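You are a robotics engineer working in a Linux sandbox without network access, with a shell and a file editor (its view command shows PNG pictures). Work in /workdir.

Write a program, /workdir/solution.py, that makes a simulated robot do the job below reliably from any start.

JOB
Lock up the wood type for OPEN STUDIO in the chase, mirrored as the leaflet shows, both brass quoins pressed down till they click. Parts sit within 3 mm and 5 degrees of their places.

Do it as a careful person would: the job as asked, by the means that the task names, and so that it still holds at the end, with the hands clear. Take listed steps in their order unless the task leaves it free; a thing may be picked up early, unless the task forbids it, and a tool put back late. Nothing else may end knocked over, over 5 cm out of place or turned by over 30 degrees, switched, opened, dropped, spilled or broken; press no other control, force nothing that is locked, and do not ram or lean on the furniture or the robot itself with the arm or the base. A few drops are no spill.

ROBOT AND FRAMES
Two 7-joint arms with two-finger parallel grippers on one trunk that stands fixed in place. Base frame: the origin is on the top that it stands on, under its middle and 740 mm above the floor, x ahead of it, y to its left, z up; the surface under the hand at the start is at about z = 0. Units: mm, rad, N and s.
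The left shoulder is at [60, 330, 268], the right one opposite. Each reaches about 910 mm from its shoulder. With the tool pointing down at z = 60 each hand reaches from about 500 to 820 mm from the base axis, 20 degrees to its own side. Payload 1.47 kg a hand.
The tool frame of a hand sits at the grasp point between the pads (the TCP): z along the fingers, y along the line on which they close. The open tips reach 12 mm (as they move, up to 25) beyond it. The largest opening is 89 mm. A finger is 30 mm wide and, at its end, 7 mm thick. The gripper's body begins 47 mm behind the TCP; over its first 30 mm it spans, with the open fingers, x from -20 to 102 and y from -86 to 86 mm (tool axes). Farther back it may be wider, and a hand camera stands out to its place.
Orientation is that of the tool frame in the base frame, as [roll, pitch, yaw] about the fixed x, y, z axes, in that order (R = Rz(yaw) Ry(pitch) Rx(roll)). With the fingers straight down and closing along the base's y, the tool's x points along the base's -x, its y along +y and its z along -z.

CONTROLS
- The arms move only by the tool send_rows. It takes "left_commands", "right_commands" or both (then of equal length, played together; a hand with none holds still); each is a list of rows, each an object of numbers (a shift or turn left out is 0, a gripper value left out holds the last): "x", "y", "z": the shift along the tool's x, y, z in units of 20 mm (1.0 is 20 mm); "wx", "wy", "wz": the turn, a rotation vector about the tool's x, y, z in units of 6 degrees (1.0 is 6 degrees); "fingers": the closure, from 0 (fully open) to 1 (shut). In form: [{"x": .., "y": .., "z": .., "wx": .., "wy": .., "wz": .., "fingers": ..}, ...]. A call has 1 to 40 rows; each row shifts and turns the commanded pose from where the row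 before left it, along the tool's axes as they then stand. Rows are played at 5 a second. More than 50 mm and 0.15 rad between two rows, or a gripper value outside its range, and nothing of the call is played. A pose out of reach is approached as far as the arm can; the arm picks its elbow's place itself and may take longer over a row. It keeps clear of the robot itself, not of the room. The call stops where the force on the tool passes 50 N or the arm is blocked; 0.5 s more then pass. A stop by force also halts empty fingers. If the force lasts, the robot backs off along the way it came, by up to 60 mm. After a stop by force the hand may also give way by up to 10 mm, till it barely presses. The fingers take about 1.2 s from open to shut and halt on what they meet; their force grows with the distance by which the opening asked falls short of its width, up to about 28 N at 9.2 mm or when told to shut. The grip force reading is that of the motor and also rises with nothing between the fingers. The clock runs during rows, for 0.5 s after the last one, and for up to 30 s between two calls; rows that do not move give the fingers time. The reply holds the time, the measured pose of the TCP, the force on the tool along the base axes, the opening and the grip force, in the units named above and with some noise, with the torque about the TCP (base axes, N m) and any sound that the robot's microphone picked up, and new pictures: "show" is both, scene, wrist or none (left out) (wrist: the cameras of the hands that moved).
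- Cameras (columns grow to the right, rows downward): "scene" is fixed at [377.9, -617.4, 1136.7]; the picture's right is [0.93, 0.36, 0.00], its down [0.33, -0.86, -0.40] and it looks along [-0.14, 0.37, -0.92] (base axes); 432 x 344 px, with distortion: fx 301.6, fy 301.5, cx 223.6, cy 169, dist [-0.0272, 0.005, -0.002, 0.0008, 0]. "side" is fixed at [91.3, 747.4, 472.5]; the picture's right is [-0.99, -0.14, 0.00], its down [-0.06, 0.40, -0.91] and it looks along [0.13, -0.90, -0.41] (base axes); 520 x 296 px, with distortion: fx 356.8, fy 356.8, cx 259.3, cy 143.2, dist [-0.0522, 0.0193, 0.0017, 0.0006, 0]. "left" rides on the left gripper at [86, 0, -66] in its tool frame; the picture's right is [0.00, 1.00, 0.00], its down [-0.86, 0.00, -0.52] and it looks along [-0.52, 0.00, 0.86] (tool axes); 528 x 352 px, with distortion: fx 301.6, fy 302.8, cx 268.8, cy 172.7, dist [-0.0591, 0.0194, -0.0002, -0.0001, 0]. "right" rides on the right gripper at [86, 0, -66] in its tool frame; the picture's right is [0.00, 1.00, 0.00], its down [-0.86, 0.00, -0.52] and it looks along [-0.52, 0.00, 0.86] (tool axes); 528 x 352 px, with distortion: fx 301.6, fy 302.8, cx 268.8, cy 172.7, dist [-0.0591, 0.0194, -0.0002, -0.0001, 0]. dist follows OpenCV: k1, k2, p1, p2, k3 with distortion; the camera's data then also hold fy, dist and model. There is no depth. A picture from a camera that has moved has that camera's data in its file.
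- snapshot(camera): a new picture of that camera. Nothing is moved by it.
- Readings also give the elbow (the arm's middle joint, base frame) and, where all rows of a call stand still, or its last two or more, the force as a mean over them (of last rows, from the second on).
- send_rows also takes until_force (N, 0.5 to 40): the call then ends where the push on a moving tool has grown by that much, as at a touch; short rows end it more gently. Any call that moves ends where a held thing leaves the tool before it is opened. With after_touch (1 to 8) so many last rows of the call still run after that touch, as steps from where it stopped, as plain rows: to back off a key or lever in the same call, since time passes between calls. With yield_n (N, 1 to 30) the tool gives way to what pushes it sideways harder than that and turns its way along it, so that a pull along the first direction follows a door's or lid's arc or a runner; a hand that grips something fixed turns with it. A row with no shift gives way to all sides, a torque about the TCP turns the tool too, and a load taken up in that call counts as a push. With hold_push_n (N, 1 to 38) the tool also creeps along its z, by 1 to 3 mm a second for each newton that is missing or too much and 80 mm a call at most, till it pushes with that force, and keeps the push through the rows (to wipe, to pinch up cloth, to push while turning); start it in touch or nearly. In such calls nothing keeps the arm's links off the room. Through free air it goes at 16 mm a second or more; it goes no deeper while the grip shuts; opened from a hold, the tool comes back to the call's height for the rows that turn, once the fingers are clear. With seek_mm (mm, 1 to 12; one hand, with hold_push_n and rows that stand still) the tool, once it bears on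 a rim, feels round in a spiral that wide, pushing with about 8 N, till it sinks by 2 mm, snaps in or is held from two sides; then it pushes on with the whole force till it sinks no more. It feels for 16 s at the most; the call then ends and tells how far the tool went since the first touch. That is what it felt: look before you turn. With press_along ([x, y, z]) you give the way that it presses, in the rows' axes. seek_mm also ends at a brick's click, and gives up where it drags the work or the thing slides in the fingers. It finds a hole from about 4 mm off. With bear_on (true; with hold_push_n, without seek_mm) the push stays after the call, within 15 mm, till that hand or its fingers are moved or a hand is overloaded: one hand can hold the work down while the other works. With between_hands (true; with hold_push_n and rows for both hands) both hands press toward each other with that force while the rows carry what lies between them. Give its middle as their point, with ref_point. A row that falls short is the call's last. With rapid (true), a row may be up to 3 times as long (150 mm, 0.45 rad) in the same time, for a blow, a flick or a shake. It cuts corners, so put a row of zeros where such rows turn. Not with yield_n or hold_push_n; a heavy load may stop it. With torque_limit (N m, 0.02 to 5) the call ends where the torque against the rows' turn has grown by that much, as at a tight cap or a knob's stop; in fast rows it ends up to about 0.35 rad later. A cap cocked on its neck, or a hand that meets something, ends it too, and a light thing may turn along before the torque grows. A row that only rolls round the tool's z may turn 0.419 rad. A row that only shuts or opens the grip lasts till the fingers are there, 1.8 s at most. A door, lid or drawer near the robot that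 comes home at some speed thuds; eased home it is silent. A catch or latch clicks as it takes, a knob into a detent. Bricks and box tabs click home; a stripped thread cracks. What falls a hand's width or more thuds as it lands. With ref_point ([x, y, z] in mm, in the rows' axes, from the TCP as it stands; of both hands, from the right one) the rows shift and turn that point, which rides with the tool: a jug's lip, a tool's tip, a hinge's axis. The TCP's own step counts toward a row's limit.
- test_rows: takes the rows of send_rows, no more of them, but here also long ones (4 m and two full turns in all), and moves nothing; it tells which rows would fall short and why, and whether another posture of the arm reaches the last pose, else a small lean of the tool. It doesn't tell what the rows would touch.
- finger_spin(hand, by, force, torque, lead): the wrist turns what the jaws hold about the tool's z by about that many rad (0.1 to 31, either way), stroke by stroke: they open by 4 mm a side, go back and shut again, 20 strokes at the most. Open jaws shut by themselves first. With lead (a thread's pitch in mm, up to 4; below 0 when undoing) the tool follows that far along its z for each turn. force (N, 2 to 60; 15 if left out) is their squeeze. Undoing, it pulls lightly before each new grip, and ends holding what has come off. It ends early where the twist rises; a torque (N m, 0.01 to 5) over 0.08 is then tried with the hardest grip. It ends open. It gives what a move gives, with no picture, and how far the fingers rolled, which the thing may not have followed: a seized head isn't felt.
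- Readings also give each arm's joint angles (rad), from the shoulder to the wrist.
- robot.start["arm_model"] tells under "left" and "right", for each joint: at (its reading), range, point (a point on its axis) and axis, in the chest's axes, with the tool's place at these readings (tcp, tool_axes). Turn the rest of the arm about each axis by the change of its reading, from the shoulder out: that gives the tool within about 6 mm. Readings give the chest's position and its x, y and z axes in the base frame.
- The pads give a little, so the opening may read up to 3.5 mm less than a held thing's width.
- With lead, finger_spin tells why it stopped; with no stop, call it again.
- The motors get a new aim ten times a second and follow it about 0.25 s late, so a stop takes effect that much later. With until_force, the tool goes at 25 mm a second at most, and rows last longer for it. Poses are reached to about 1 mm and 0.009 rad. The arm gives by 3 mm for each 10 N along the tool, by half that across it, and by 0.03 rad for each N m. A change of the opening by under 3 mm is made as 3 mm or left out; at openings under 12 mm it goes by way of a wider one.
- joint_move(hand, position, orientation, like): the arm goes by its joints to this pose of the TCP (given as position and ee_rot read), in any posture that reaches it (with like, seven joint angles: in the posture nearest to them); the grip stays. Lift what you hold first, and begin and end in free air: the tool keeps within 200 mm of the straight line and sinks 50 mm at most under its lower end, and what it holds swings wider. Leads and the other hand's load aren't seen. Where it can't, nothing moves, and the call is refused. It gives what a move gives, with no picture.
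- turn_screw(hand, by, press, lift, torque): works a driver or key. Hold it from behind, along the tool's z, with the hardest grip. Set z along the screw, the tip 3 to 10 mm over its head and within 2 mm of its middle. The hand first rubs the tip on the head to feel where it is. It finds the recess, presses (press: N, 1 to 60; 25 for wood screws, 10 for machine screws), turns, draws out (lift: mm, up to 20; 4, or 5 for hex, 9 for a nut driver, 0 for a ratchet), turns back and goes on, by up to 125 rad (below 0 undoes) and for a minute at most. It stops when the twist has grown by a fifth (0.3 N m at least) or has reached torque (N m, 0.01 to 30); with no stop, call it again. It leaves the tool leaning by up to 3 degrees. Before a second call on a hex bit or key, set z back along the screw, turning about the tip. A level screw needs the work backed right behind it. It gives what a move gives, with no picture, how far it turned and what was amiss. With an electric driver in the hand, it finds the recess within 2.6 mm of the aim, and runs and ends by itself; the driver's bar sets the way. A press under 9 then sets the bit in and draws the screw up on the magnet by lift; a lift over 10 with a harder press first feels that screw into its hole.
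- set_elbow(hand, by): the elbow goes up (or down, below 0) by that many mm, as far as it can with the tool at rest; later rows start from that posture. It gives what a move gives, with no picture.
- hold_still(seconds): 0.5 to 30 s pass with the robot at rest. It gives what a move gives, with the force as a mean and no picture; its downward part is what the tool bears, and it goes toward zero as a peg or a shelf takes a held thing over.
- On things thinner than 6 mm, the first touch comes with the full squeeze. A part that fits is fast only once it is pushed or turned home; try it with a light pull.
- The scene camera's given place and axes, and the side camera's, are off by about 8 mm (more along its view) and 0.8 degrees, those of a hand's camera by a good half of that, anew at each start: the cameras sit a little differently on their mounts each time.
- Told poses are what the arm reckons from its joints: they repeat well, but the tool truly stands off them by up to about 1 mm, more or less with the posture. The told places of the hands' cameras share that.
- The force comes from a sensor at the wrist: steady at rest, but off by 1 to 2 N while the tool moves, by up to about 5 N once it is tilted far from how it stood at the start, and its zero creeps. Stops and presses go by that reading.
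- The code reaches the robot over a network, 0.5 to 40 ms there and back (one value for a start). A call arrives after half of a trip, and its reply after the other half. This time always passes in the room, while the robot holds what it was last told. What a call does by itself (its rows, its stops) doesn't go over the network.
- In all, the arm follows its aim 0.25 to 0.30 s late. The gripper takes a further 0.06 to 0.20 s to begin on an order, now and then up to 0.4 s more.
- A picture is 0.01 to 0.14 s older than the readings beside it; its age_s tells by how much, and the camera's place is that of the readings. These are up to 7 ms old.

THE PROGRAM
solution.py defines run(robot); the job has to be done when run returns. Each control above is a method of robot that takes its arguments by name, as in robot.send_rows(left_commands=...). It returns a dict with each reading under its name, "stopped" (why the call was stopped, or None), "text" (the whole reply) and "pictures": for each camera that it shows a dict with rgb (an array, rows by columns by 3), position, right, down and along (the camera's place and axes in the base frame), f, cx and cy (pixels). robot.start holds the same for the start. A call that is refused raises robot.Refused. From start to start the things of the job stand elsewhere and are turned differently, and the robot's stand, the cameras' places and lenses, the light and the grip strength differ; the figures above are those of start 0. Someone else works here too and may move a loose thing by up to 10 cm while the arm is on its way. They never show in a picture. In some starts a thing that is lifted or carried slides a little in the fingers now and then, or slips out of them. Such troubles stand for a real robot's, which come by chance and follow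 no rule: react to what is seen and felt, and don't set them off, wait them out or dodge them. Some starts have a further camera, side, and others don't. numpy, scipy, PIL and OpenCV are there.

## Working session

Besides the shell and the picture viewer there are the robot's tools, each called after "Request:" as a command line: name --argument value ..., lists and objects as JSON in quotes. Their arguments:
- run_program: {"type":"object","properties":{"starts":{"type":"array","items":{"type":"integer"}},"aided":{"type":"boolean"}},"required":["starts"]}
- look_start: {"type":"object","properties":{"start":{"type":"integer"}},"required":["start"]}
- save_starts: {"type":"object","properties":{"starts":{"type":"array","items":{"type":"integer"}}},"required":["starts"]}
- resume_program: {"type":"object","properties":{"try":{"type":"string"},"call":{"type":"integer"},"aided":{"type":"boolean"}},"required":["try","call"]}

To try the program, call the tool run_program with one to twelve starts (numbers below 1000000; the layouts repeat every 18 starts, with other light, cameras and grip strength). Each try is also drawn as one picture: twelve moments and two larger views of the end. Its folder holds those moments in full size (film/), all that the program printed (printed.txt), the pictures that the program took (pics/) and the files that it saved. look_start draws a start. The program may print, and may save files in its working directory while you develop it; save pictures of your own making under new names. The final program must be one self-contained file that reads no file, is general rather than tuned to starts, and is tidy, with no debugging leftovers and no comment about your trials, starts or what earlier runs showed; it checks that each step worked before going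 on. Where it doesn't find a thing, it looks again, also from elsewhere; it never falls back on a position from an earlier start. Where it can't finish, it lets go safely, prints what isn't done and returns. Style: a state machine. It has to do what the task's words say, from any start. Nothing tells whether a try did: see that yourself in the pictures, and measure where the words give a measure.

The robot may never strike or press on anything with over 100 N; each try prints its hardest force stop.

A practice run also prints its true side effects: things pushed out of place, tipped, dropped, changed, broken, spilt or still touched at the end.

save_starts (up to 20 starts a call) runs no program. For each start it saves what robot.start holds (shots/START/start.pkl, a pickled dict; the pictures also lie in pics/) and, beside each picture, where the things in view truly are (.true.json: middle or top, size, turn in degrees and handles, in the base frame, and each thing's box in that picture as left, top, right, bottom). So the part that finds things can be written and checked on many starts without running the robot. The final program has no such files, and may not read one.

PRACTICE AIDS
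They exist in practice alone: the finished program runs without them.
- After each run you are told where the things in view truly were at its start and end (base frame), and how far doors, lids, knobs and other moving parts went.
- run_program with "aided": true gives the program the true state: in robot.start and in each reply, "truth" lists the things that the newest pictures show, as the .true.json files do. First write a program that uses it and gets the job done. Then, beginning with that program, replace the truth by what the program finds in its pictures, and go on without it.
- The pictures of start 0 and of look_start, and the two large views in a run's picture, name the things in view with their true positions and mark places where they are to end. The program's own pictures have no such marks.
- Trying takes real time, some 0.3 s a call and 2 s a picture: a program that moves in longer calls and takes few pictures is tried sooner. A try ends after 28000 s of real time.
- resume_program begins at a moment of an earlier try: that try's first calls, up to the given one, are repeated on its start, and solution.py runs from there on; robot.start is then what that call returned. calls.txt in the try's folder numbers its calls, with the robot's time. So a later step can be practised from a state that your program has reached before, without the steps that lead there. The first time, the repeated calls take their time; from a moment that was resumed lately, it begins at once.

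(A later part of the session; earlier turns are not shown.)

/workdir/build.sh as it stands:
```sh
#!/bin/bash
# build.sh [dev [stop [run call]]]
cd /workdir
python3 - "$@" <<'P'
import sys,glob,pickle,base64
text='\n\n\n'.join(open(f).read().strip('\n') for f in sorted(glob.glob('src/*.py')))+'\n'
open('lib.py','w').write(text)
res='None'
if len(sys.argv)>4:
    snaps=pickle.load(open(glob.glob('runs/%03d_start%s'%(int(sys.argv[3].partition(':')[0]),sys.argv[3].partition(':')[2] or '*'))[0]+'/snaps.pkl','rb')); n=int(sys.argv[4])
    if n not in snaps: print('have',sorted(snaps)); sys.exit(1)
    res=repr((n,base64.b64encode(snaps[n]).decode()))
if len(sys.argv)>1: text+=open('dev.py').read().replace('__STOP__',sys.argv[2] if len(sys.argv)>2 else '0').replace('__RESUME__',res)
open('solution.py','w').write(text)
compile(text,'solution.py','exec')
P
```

View /workdir/v/show.png

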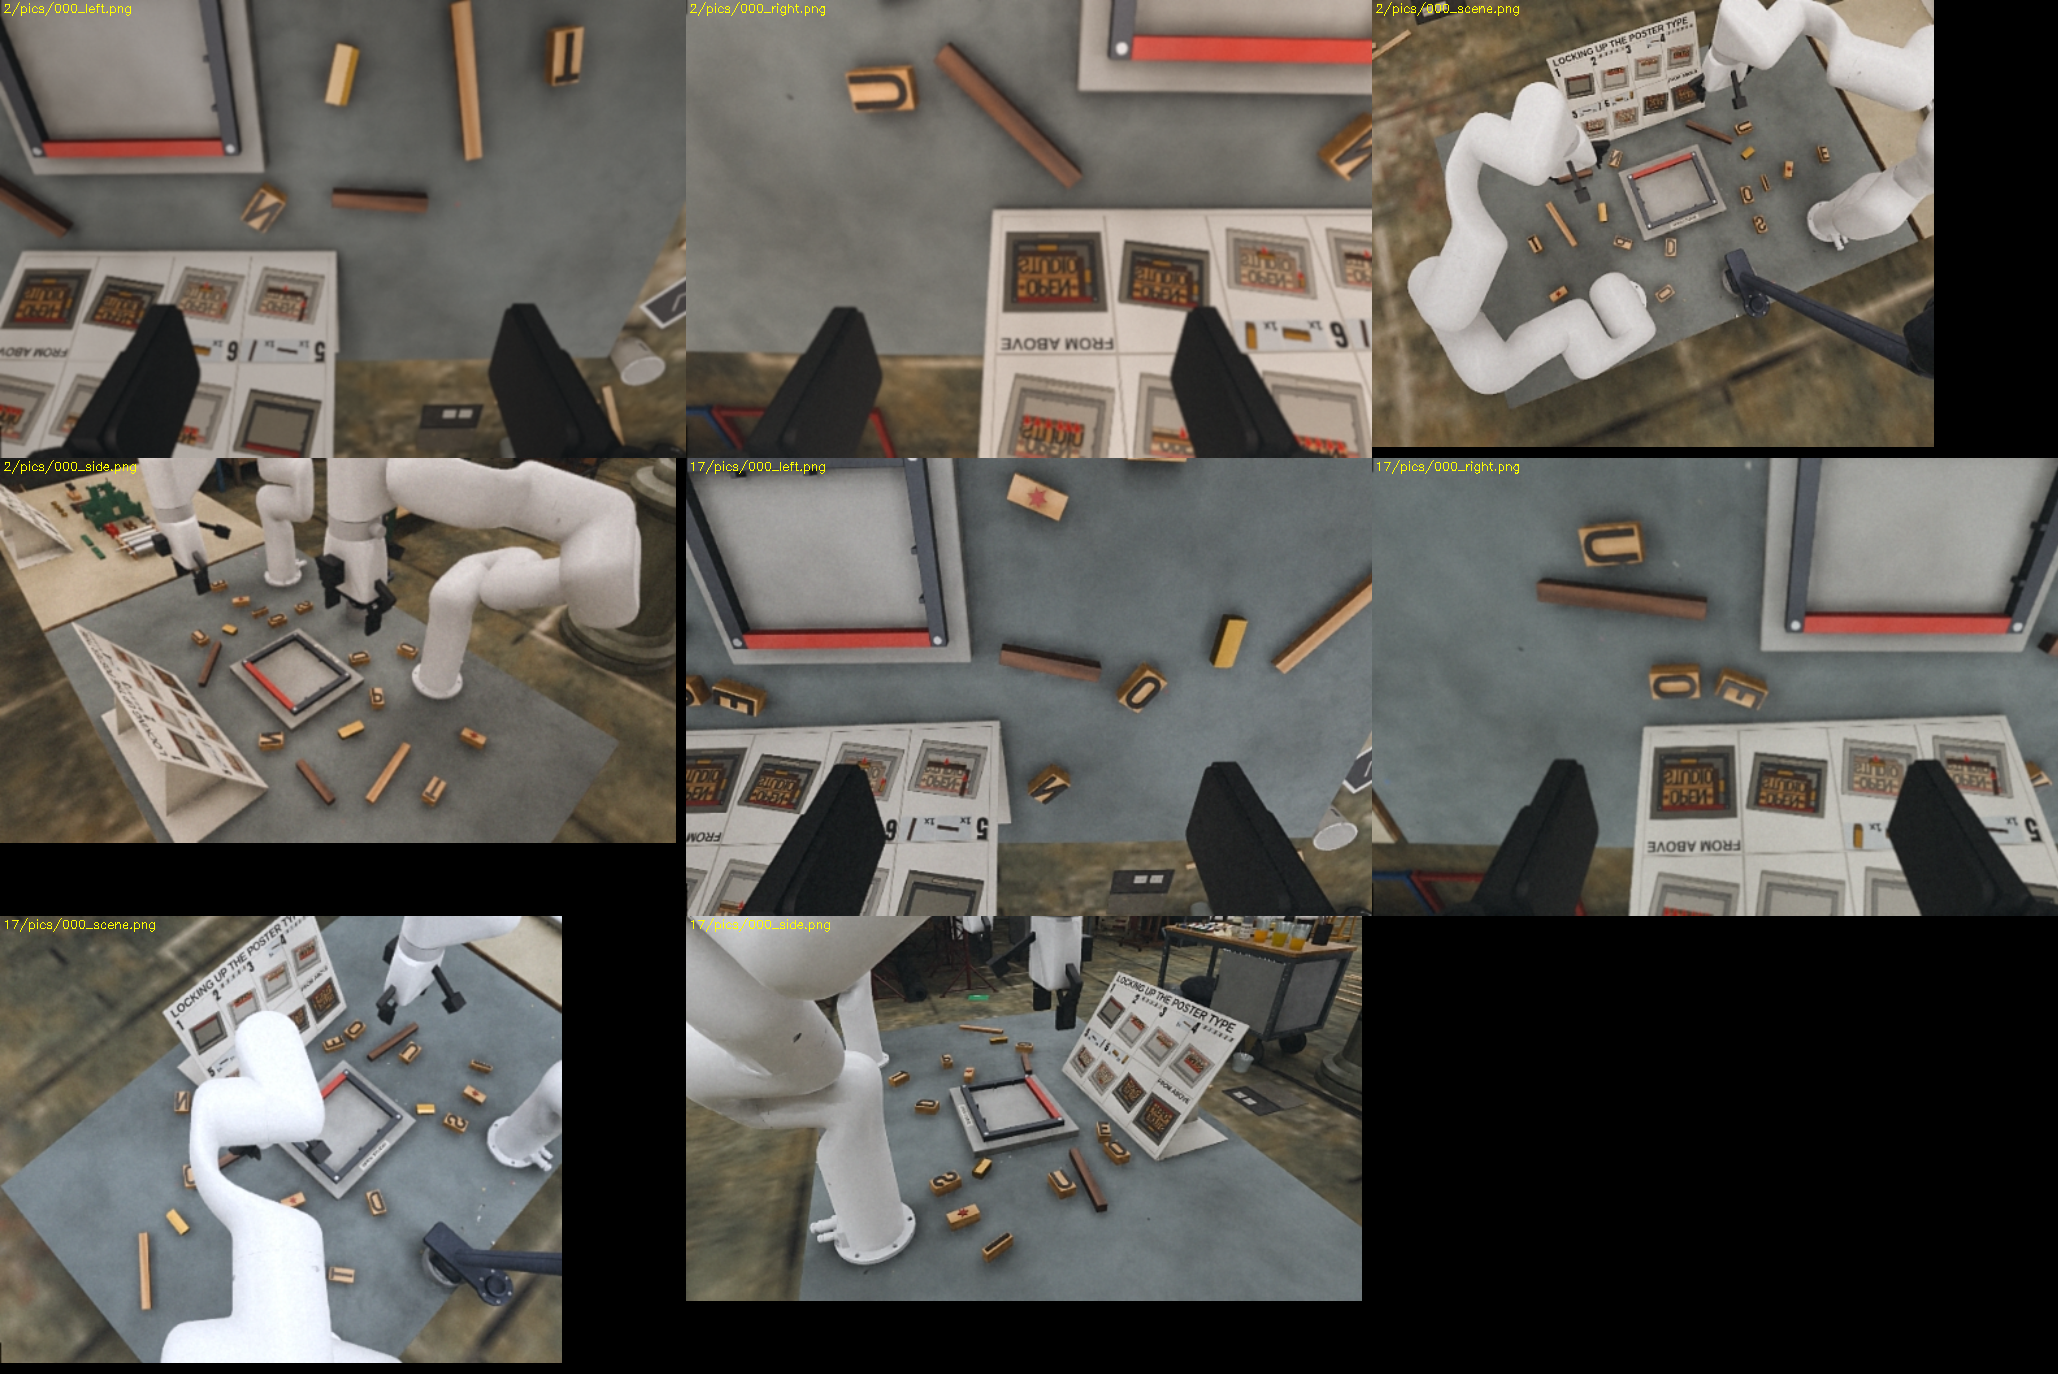

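```bash
cd /workdir && wc -l src/*.py dev.py build.sh && cat src/a_geometry.py src/b_models.py
```

```text
   149 src/a_geometry.py
   204 src/b_models.py
   164 src/c_vision.py
   259 src/d_finding.py
   233 src/e_arm.py
   199 src/f_bench.py
   377 src/g_plans.py
   495 src/h_job.py
   107 dev.py
    16 build.sh
  2203 total
"""Lock up the wood type for OPEN STUDIO in the chase, as the leaflet shows it.

Lengths are in mm and angles in degrees unless a name says otherwise. A pose is a 4 x 4 matrix.
"""
import copy
import itertools
from dataclasses import dataclass
from enum import Enum
from functools import lru_cache

import cv2
import numpy as np
from scipy.optimize import least_squares
from scipy.spatial.transform import Rotation

# ------------------------------------------------------------------------------------ geometry

X, Y, Z = np.eye(3)


def unit(v):
    return v / np.maximum(np.linalg.norm(v, axis=-1, keepdims=True), 1e-9)


def wrap(angle):
    return (angle + 180.0) % 360.0 - 180.0


def frame(rotation=np.eye(3), position=(0, 0, 0)):
    pose = np.eye(4)
    pose[:3, :3], pose[:3, 3] = rotation, position
    return pose


def shift(x=0.0, y=0.0, z=0.0):
    return frame(position=(x, y, z))


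def turn(axis, angle):
    return frame(cv2.Rodrigues(np.radians(angle) * np.asarray(axis, float))[0])


def twist(step):
    """The pose of a shift and a rotation vector (rad)."""
    return frame(cv2.Rodrigues(np.array(step[3:], float))[0], step[:3])


def inverse(pose):
    return frame(pose[:3, :3].T, -pose[:3, :3].T @ pose[:3, 3])


def apply(pose, points):
    """The points as a pose, or each of several poses, places them."""
    points = np.asarray(points, float)
    if pose.ndim == 3:
        return points @ pose[:, :3, :3].transpose(0, 2, 1) + pose[:, None, :3, 3]
    return points @ pose[:3, :3].T + pose[:3, 3]


def moved(pose, offset):
    return frame(pose[:3, :3], pose[:3, 3] + offset)


def rotation_between(a, b):
    """The rotation vector (rad, in the axes of pose a) that turns a into b."""
    return Rotation.from_matrix(a[:3, :3].T @ b[:3, :3]).as_rotvec()


def angle_between(a, b):
    return np.degrees(np.arccos(np.clip((np.sum(a[:3, :3] * b[:3, :3]) - 1) / 2, -1, 1)))


def distance(a, b):
    return np.linalg.norm(a[:3, 3] - b[:3, 3])


def blend(a, b, share):
    return moved(a @ twist(np.r_[0, 0, 0, share * rotation_between(a, b)]), share * (b[:3, 3] - a[:3, 3]))


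def heading(vector):
    return np.degrees(np.arctan2(vector[..., 1], vector[..., 0]))


def direction(angle):
    return np.array([np.cos(np.radians(angle)), np.sin(np.radians(angle)), 0.0])


@dataclass
class Box:
    pose: np.ndarray
    half: np.ndarray

    @staticmethod
    def between(low, high, pose=np.eye(4)):
        low, high = np.array(low, float), np.array(high, float)
        return Box(pose @ shift(*(low + high) / 2), np.abs(high - low) / 2)

    def placed(self, pose):
        return Box(pose @ self.pose, self.half)

    def corners(self):
        return apply(self.pose, np.array(list(itertools.product((-1, 1), repeat=3))) * self.half)

    def bounds(self):
        extent = np.abs(self.pose[:3, :3]) @ self.half
        return self.pose[:3, 3] - extent, self.pose[:3, 3] + extent

    def surface(self, spacing):
        ticks = [np.linspace(-h, h, int(np.ceil(2 * h / spacing)) + 1) for h in self.half]
        grid = np.stack(np.meshgrid(*ticks), -1).reshape(-1, 3)
        return apply(self.pose, grid[(np.abs(grid) > self.half - 1e-6).any(1)])

    def gap(self, points):
        """The signed distance of each point from the box."""
        over = np.abs((points - self.pose[:3, 3]) @ self.pose[:3, :3]) - self.half
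        return np.linalg.norm(np.maximum(over, 0), axis=-1) + np.minimum(over.max(-1), 0)

    def hides(self, points, eye):
        """Whether the box stands between the eye and each point."""
        start = (points - self.pose[:3, 3]) @ self.pose[:3, :3]
        way = (eye - points) @ self.pose[:3, :3] + 1e-9
        a, b = (-self.half - start) / way, (self.half - start) / way
        return np.maximum(np.minimum(a, b).max(-1), 0.003) < np.minimum(np.maximum(a, b).min(-1), 1)



class Column(Box):
    """An upright cylinder that stands on the table."""

    def __init__(self, foot, radius, height):
        super().__init__(shift(foot[0], foot[1], height / 2), np.array([radius, radius, height / 2]))

    def gap(self, points):
        local = points - self.pose[:3, 3]
        return np.maximum(np.linalg.norm(local[..., :2], axis=-1) - self.half[0], np.abs(local[..., 2]) - self.half[2])


def clearance(points, obstacles, enough=25.0):
    """The least gap between the points and the obstacles, up to `enough`."""
    points = points.reshape(-1, 3)
    low, high, least = points.min(0), points.max(0), enough
    for obstacle in obstacles:
        start, end = obstacle.bounds()
        if (start - least < high).all() and (end + least > low).all():
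            near = points[((points > start - abs(least)) & (points < end + abs(least))).all(1)]
            least = min(least, obstacle.gap(near).min(initial=enough))
    return least

# ------------------------------------------------------------------------------------ what things look like

WARM, COLD, RED, DARK, LIGHT = range(5)
# For each kind of edge: the mix of log colours that is greater inside it than outside.
POLARITY = np.array([[1, 0, -1], [-1, 0, 1], [1, -1, 0], [0, -1, 0], [0, 1, 0]], float)


@dataclass
class Edges:
    """Points along edges, with the normals of the two faces that meet there."""
    point: np.ndarray
    tangent: np.ndarray
    first: np.ndarray
    second: np.ndarray
    style: np.ndarray
    crease: np.ndarray

    @staticmethod
    def join(pieces):
        return Edges(*(np.concatenate(column) for column in zip(*(vars(e).values() for e in pieces))))

    @staticmethod
    def line(a, b, first, second, style, spacing, crease=False):
        a, b = np.array(a, float), np.array(b, float)
        count = max(1, int(round(np.linalg.norm(b - a) / spacing)))
        point = a + (b - a) * ((np.arange(count) + 0.5) / count)[:, None]
        return Edges(point, *(np.tile(v, (count, 1)) for v in (unit(b - a), first, second)),
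                     np.full(count, style), np.full(count, crease))

    @staticmethod
    def prism(ring, low, high, style, spacing):
        """The level edges of an upright prism; its matter lies to the left of the ring's way round."""
        ring = np.c_[ring, np.zeros(len(ring))]
        pieces = []
        for a, b in zip(ring, np.roll(ring, -1, 0)):
            side = np.cross(unit(b - a), Z)
            pieces.append(Edges.line(a + high * Z, b + high * Z, Z, side, style, spacing))
            pieces.append(Edges.line(a + low * Z, b + low * Z, side, -Z, style, spacing))
        return Edges.join(pieces)

    @staticmethod
    def solid(faces, style, spacing):
        """The edges of a solid whose faces run counterclockwise, seen from outside."""
        sides = {(tuple(a), tuple(b)): unit(np.cross(face[1] - face[0], face[2] - face[1]))
                 for face in faces for a, b in zip(face, np.roll(face, -1, 0))}
        return Edges.join([Edges.line(a, b, normal, sides[b, a], style, spacing, True)
                           for (a, b), normal in sides.items() if a < b])

    def placed(self, pose):
        rotation = pose[:3, :3].T
        return Edges(apply(pose, self.point), self.tangent @ rotation, self.first @ rotation,
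                     self.second @ rotation, self.style, self.crease)

    def only(self, keep):
        return Edges(*(column[keep] for column in vars(self).values()))


def rectangle(x0, y0, x1, y1):
    return np.array([(x0, y0), (x1, y0), (x1, y1), (x0, y1)], float)


def rounded(*corners):
    """A ring through corners given as (x, y) or (x, y, radius)."""
    points, ring = np.array([corner[:2] for corner in corners], float), []
    for corner, before, at, after in zip(corners, np.roll(points, 1, 0), points, np.roll(points, -1, 0)):
        radius = corner[2] if len(corner) > 2 else 0
        for t in np.linspace(0, np.pi / 2, 2 + int(radius / 2)) if radius else [0]:
            point = at + radius * (unit(before - at) * (1 - np.sin(t)) + unit(after - at) * (1 - np.cos(t)))
            if not ring or min(np.linalg.norm(point - ring[k]) for k in (0, -1)) > 0.8:
                ring.append(point)
    return np.array(ring)


def with_half_turn(*corners):
    """The ring made of these corners and their half turn about the middle."""
    return rounded(*corners, *((-c[0], -c[1], *c[2:]) for c in corners))


# The raised, mirrored faces of the type, with y toward the top of the letter.
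GLYPHS = {
    'star': [np.array([(4.6 if k % 2 else 9.8) * direction(90 + 30 * k)[:2] for k in range(12)])],
    'O': [with_half_turn((13.1, -22.4, 13), (13.1, 22.4, 13)), with_half_turn((6.3, 16, 6.2), (6.3, -16, 6.2))],
    'P': [rounded((4.8, -22.4), (11.7, -22.4), (11.7, 22.4), (-11.7, 22.4, 13), (-11.7, -6.2, 13), (4.8, -6.2)),
          rounded((4.8, 0.2), (-4.9, 0.2, 6), (-4.9, 16, 6), (4.8, 16))],
    'E': [rounded((-10.5, -22.4), (10.5, -22.4), (10.5, 22.4), (-10.5, 22.4), (-10.5, 16), (3.8, 16), (3.8, 3.1),
                  (-7.2, 3.1), (-7.2, -3.1), (3.8, -3.1), (3.8, -16), (-10.5, -16))],
    'N': [with_half_turn((-14.1, -22.4), (-6.5, -22.4), (7.3, 7.3), (7.3, -22.4), (14.1, -22.4))],
    'S': [with_half_turn((-11.9, -22.4, 11.8), (11.9, -22.4, 11.8), (11.9, -8), (5.5, -8), (5.5, -16, 5.4),
                         (-5.5, -16, 5.4), (-5.5, -3.9, 5.5), (11.9, -2.3, 11.5))],
    'T': [rounded((-3.4, -22.4), (3.4, -22.4), (3.4, 16), (11.2, 16), (11.2, 22.4), (-11.2, 22.4), (-11.2, 16),
                  (-3.4, 16))],
    'U': [rounded((-13.6, -22.4, 13.5), (13.6, -22.4, 13.5), (13.6, 22.4), (6.8, 22.4), (6.8, -16, 6.7),
                  (-6.8, -16, 6.7), (-6.8, 22.4), (-13.6, 22.4))],
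    'D': [rounded((-12.6, -22.4, 13), (12.6, -22.4), (12.6, 22.4), (-12.6, 22.4, 13)),
          rounded((5.8, -16), (-5.8, -16, 7), (-5.8, 16, 7), (5.8, 16))],
    'I': [rectangle(-3.4, -22.4, 3.4, 22.4)],
}
RELIEF = 3.0


class Kind:
    """A sort of part. Its frame lies in its middle: x across it, y along it, z up as it stands in the chase."""

    def __init__(self, name, stuff, size, reversible=True, taper=None):
        self.name, self.stuff, self.size = name, stuff, np.array(size, float)
        self.glyph = GLYPHS.get(name, [])
        x, y, z = self.size / 2
        self.box = Box(np.eye(4), self.size / 2)
        top = z - RELIEF if self.glyph else z
        self.body = Box.between((-x, -y, -z), (x, y, top))
        aside, ahead, rise = taper or (0, 0, 0)
        levels = [(x - aside, y - ahead, -z)] + [(x, y, rise - z)] * bool(taper) + [(x, y, top)]
        rings = np.array([np.c_[rectangle(-a, -b, a, b), np.full(4, height)] for a, b, height in levels])
        self.corners = rings.reshape(-1, 3)
        self.faces = [rings[0, ::-1], rings[-1]] + [np.array([low[k - 1], low[k], high[k], high[k - 1]])
                                                    for low, high in zip(rings, rings[1:]) for k in range(4)]
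        self.core = Box(self.body.pose, self.body.half - 2).surface(6)
        style = RED if stuff == 'dark' else WARM
        self.edges = Edges.join([Edges.solid(self.faces, style, 2.5 + y / 40)] +
                                [Edges.prism(ring, top, z, RED if name == 'star' else COLD, 2.5)
                                 for ring in self.glyph])
        self.face = np.zeros((4 * int(size[1]), 4 * int(size[0])), np.uint8)
        cv2.fillPoly(self.face, [np.int32((ring + (x, y)) * 4) for ring in self.glyph], 1)
        rolls = [0] if self.glyph or taper else [0, 180] if x != z else [0, 90, 180, 270]
        self.alike = [turn(Z, yaw) @ turn(Y, roll) for yaw in ([0, 180] if reversible else [0]) for roll in rolls]
        self.rests = []
        for rest in [turn(Y, roll) for roll in (0, 90, -90, 180)] + [turn(X, a) for a in (90, -90) if y < 30]:
            if not any((rest @ same)[2] @ known[2] > 0.5 for known in self.rests for same in self.alike):
                self.rests.append(rest)

    def extent(self, pose):
        """The part's size along the axes in which the pose is given."""
        return np.abs(pose[:3, :3]) @ self.size

    def nearest_alike(self, pose, other):
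        """Of the poses that look like this one, the nearest to the other."""
        return min((pose @ same for same in self.alike), key=lambda option: angle_between(option, other))

    def upright(self, pose):
        return max((pose @ same)[2, 2] for same in self.alike) > 0.8

    def unhidden(self, pose, eye):
        """Which edge points the part itself leaves in sight."""
        points, eye = self.edges.point, apply(inverse(pose), eye)
        if not self.glyph:
            return np.ones(len(points), bool)
        seen = ~Box(self.body.pose, self.body.half - 0.2).hides(points, eye)
        top = self.size[2] / 2
        if eye[2] > top + 10:
            crossing = points + (eye - points) * ((top - points[:, 2]) / (eye[2] - points[:, 2]))[:, None]
            column, row = np.int32(4 * (crossing + self.size / 2)[:, :2]).T
            within = (column >= 0) & (column < self.face.shape[1]) & (row >= 0) & (row < self.face.shape[0])
            within &= (points[:, 2] < top - 1) & (self.edges.style == WARM)
            seen[within] &= self.face[row[within], column[within]] == 0
        return seen


BLOCK_LENGTH, BLOCK_HEIGHT = 50.0, 23.0
BLOCKS = {name: Kind(name, 'wood', (width, BLOCK_LENGTH, BLOCK_HEIGHT), reversible=name not in 'PETUD')
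          for name, width in dict(star=21.6, O=30, P=27, E=25, N=32, S=28, T=26, U=31, D=29, I=13).items()}
REGLET = Kind('reglet', 'wood', (12, 158, 18))
LONG_BAR = Kind('long bar', 'dark', (18, 158, 18))
SHORT_BAR = Kind('short bar', 'dark', (18, 112, 18))
LONG_QUOIN = Kind('long quoin', 'brass', (15.4, 56, 22), taper=(1.8, 2.2, 7))
SHORT_QUOIN = Kind('short quoin', 'brass', (15.4, 40, 22), taper=(1.8, 2.2, 7))
KINDS = [*BLOCKS.values(), REGLET, LONG_BAR, SHORT_BAR, LONG_QUOIN, SHORT_QUOIN]

# The chase's frame: x to the right and y toward the red head bar, as the leaflet draws it,
# with the origin on the stone, in the inner corner where the type is packed.
WIDTH, DEPTH, WALL, WALL_HEIGHT = 192.5, 147.0, 16.0, 14.0
STONE_HEIGHT, RIM = 20.0, (22.0, 26.0)
LUG = 5.0
LUGS = [Box.between((x - 2.5, -DEPTH, 0), (x + 2.5, LUG - DEPTH, WALL_HEIGHT)) for x in (-48, -110)]
LUGS += [Box.between((-WIDTH, y - 2.5, 0), (LUG - WIDTH, y + 2.5, WALL_HEIGHT)) for y in (-33, -79)]
WALLS = [Box.between((-WIDTH - WALL, 0, 0), (WALL, WALL, WALL_HEIGHT)),
         Box.between((-WIDTH - WALL, -DEPTH - WALL, 0), (WALL, -DEPTH, WALL_HEIGHT)),
         Box.between((0, -DEPTH, 0), (WALL, 0, WALL_HEIGHT)),
         Box.between((-WIDTH - WALL, -DEPTH, 0), (-WIDTH, 0, WALL_HEIGHT))]
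STONE = Box.between((-WIDTH - WALL - RIM[0], -DEPTH - WALL - RIM[1], -STONE_HEIGHT), (WALL + RIM[0], WALL + RIM[1], 0))
CHASE_MIDDLE = np.array([-WIDTH / 2, -DEPTH / 2, 0])


def chase_edges():
    pieces = [Edges.prism(rectangle(-WIDTH - WALL, -DEPTH - WALL, WALL, WALL), 0, WALL_HEIGHT, DARK, 6),
              Edges.prism(rectangle(-WIDTH, -DEPTH, 0, 0)[::-1], 0, WALL_HEIGHT, DARK, 6)]
    for x in (-WIDTH, 0):
        outward = np.sign(x + 1) * 1e-3 * X - Z
        pieces.append(Edges.line((x, 2, WALL_HEIGHT), (x, WALL - 2, WALL_HEIGHT), Z, outward, RED, 3))
    circle = np.array([4.2 * direction(a)[:2] for a in range(0, 360, 45)])
    for centre in rectangle(-WIDTH - WALL / 2, -DEPTH - WALL / 2, WALL / 2, WALL / 2):
        pieces.append(Edges.prism(circle + centre, WALL_HEIGHT, WALL_HEIGHT + 0.4, LIGHT, 6))
    edges = Edges.join(pieces)
    return edges.only(np.min([lug.gap(edges.point) for lug in LUGS], 0) > 4)


CHASE_EDGES = chase_edges()

# The leaflet's frame: on the table at the middle of its foot, x pointing away from its reader.
SHEET_WIDTH, SHEET_LENGTH = 420.0, 297.0
SHEET_PLANE = shift(z=5) @ turn(Y, -59.7)
SHEET = Box.between((0, -SHEET_WIDTH / 2, -6), (SHEET_LENGTH, SHEET_WIDTH / 2, 0), SHEET_PLANE)
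SHEET_EDGES = Edges.prism(rectangle(0, -SHEET_WIDTH / 2, SHEET_LENGTH, SHEET_WIDTH / 2), -0.5, 0, LIGHT, 10)
SHEET_EDGES = SHEET_EDGES.placed(SHEET_PLANE)
```

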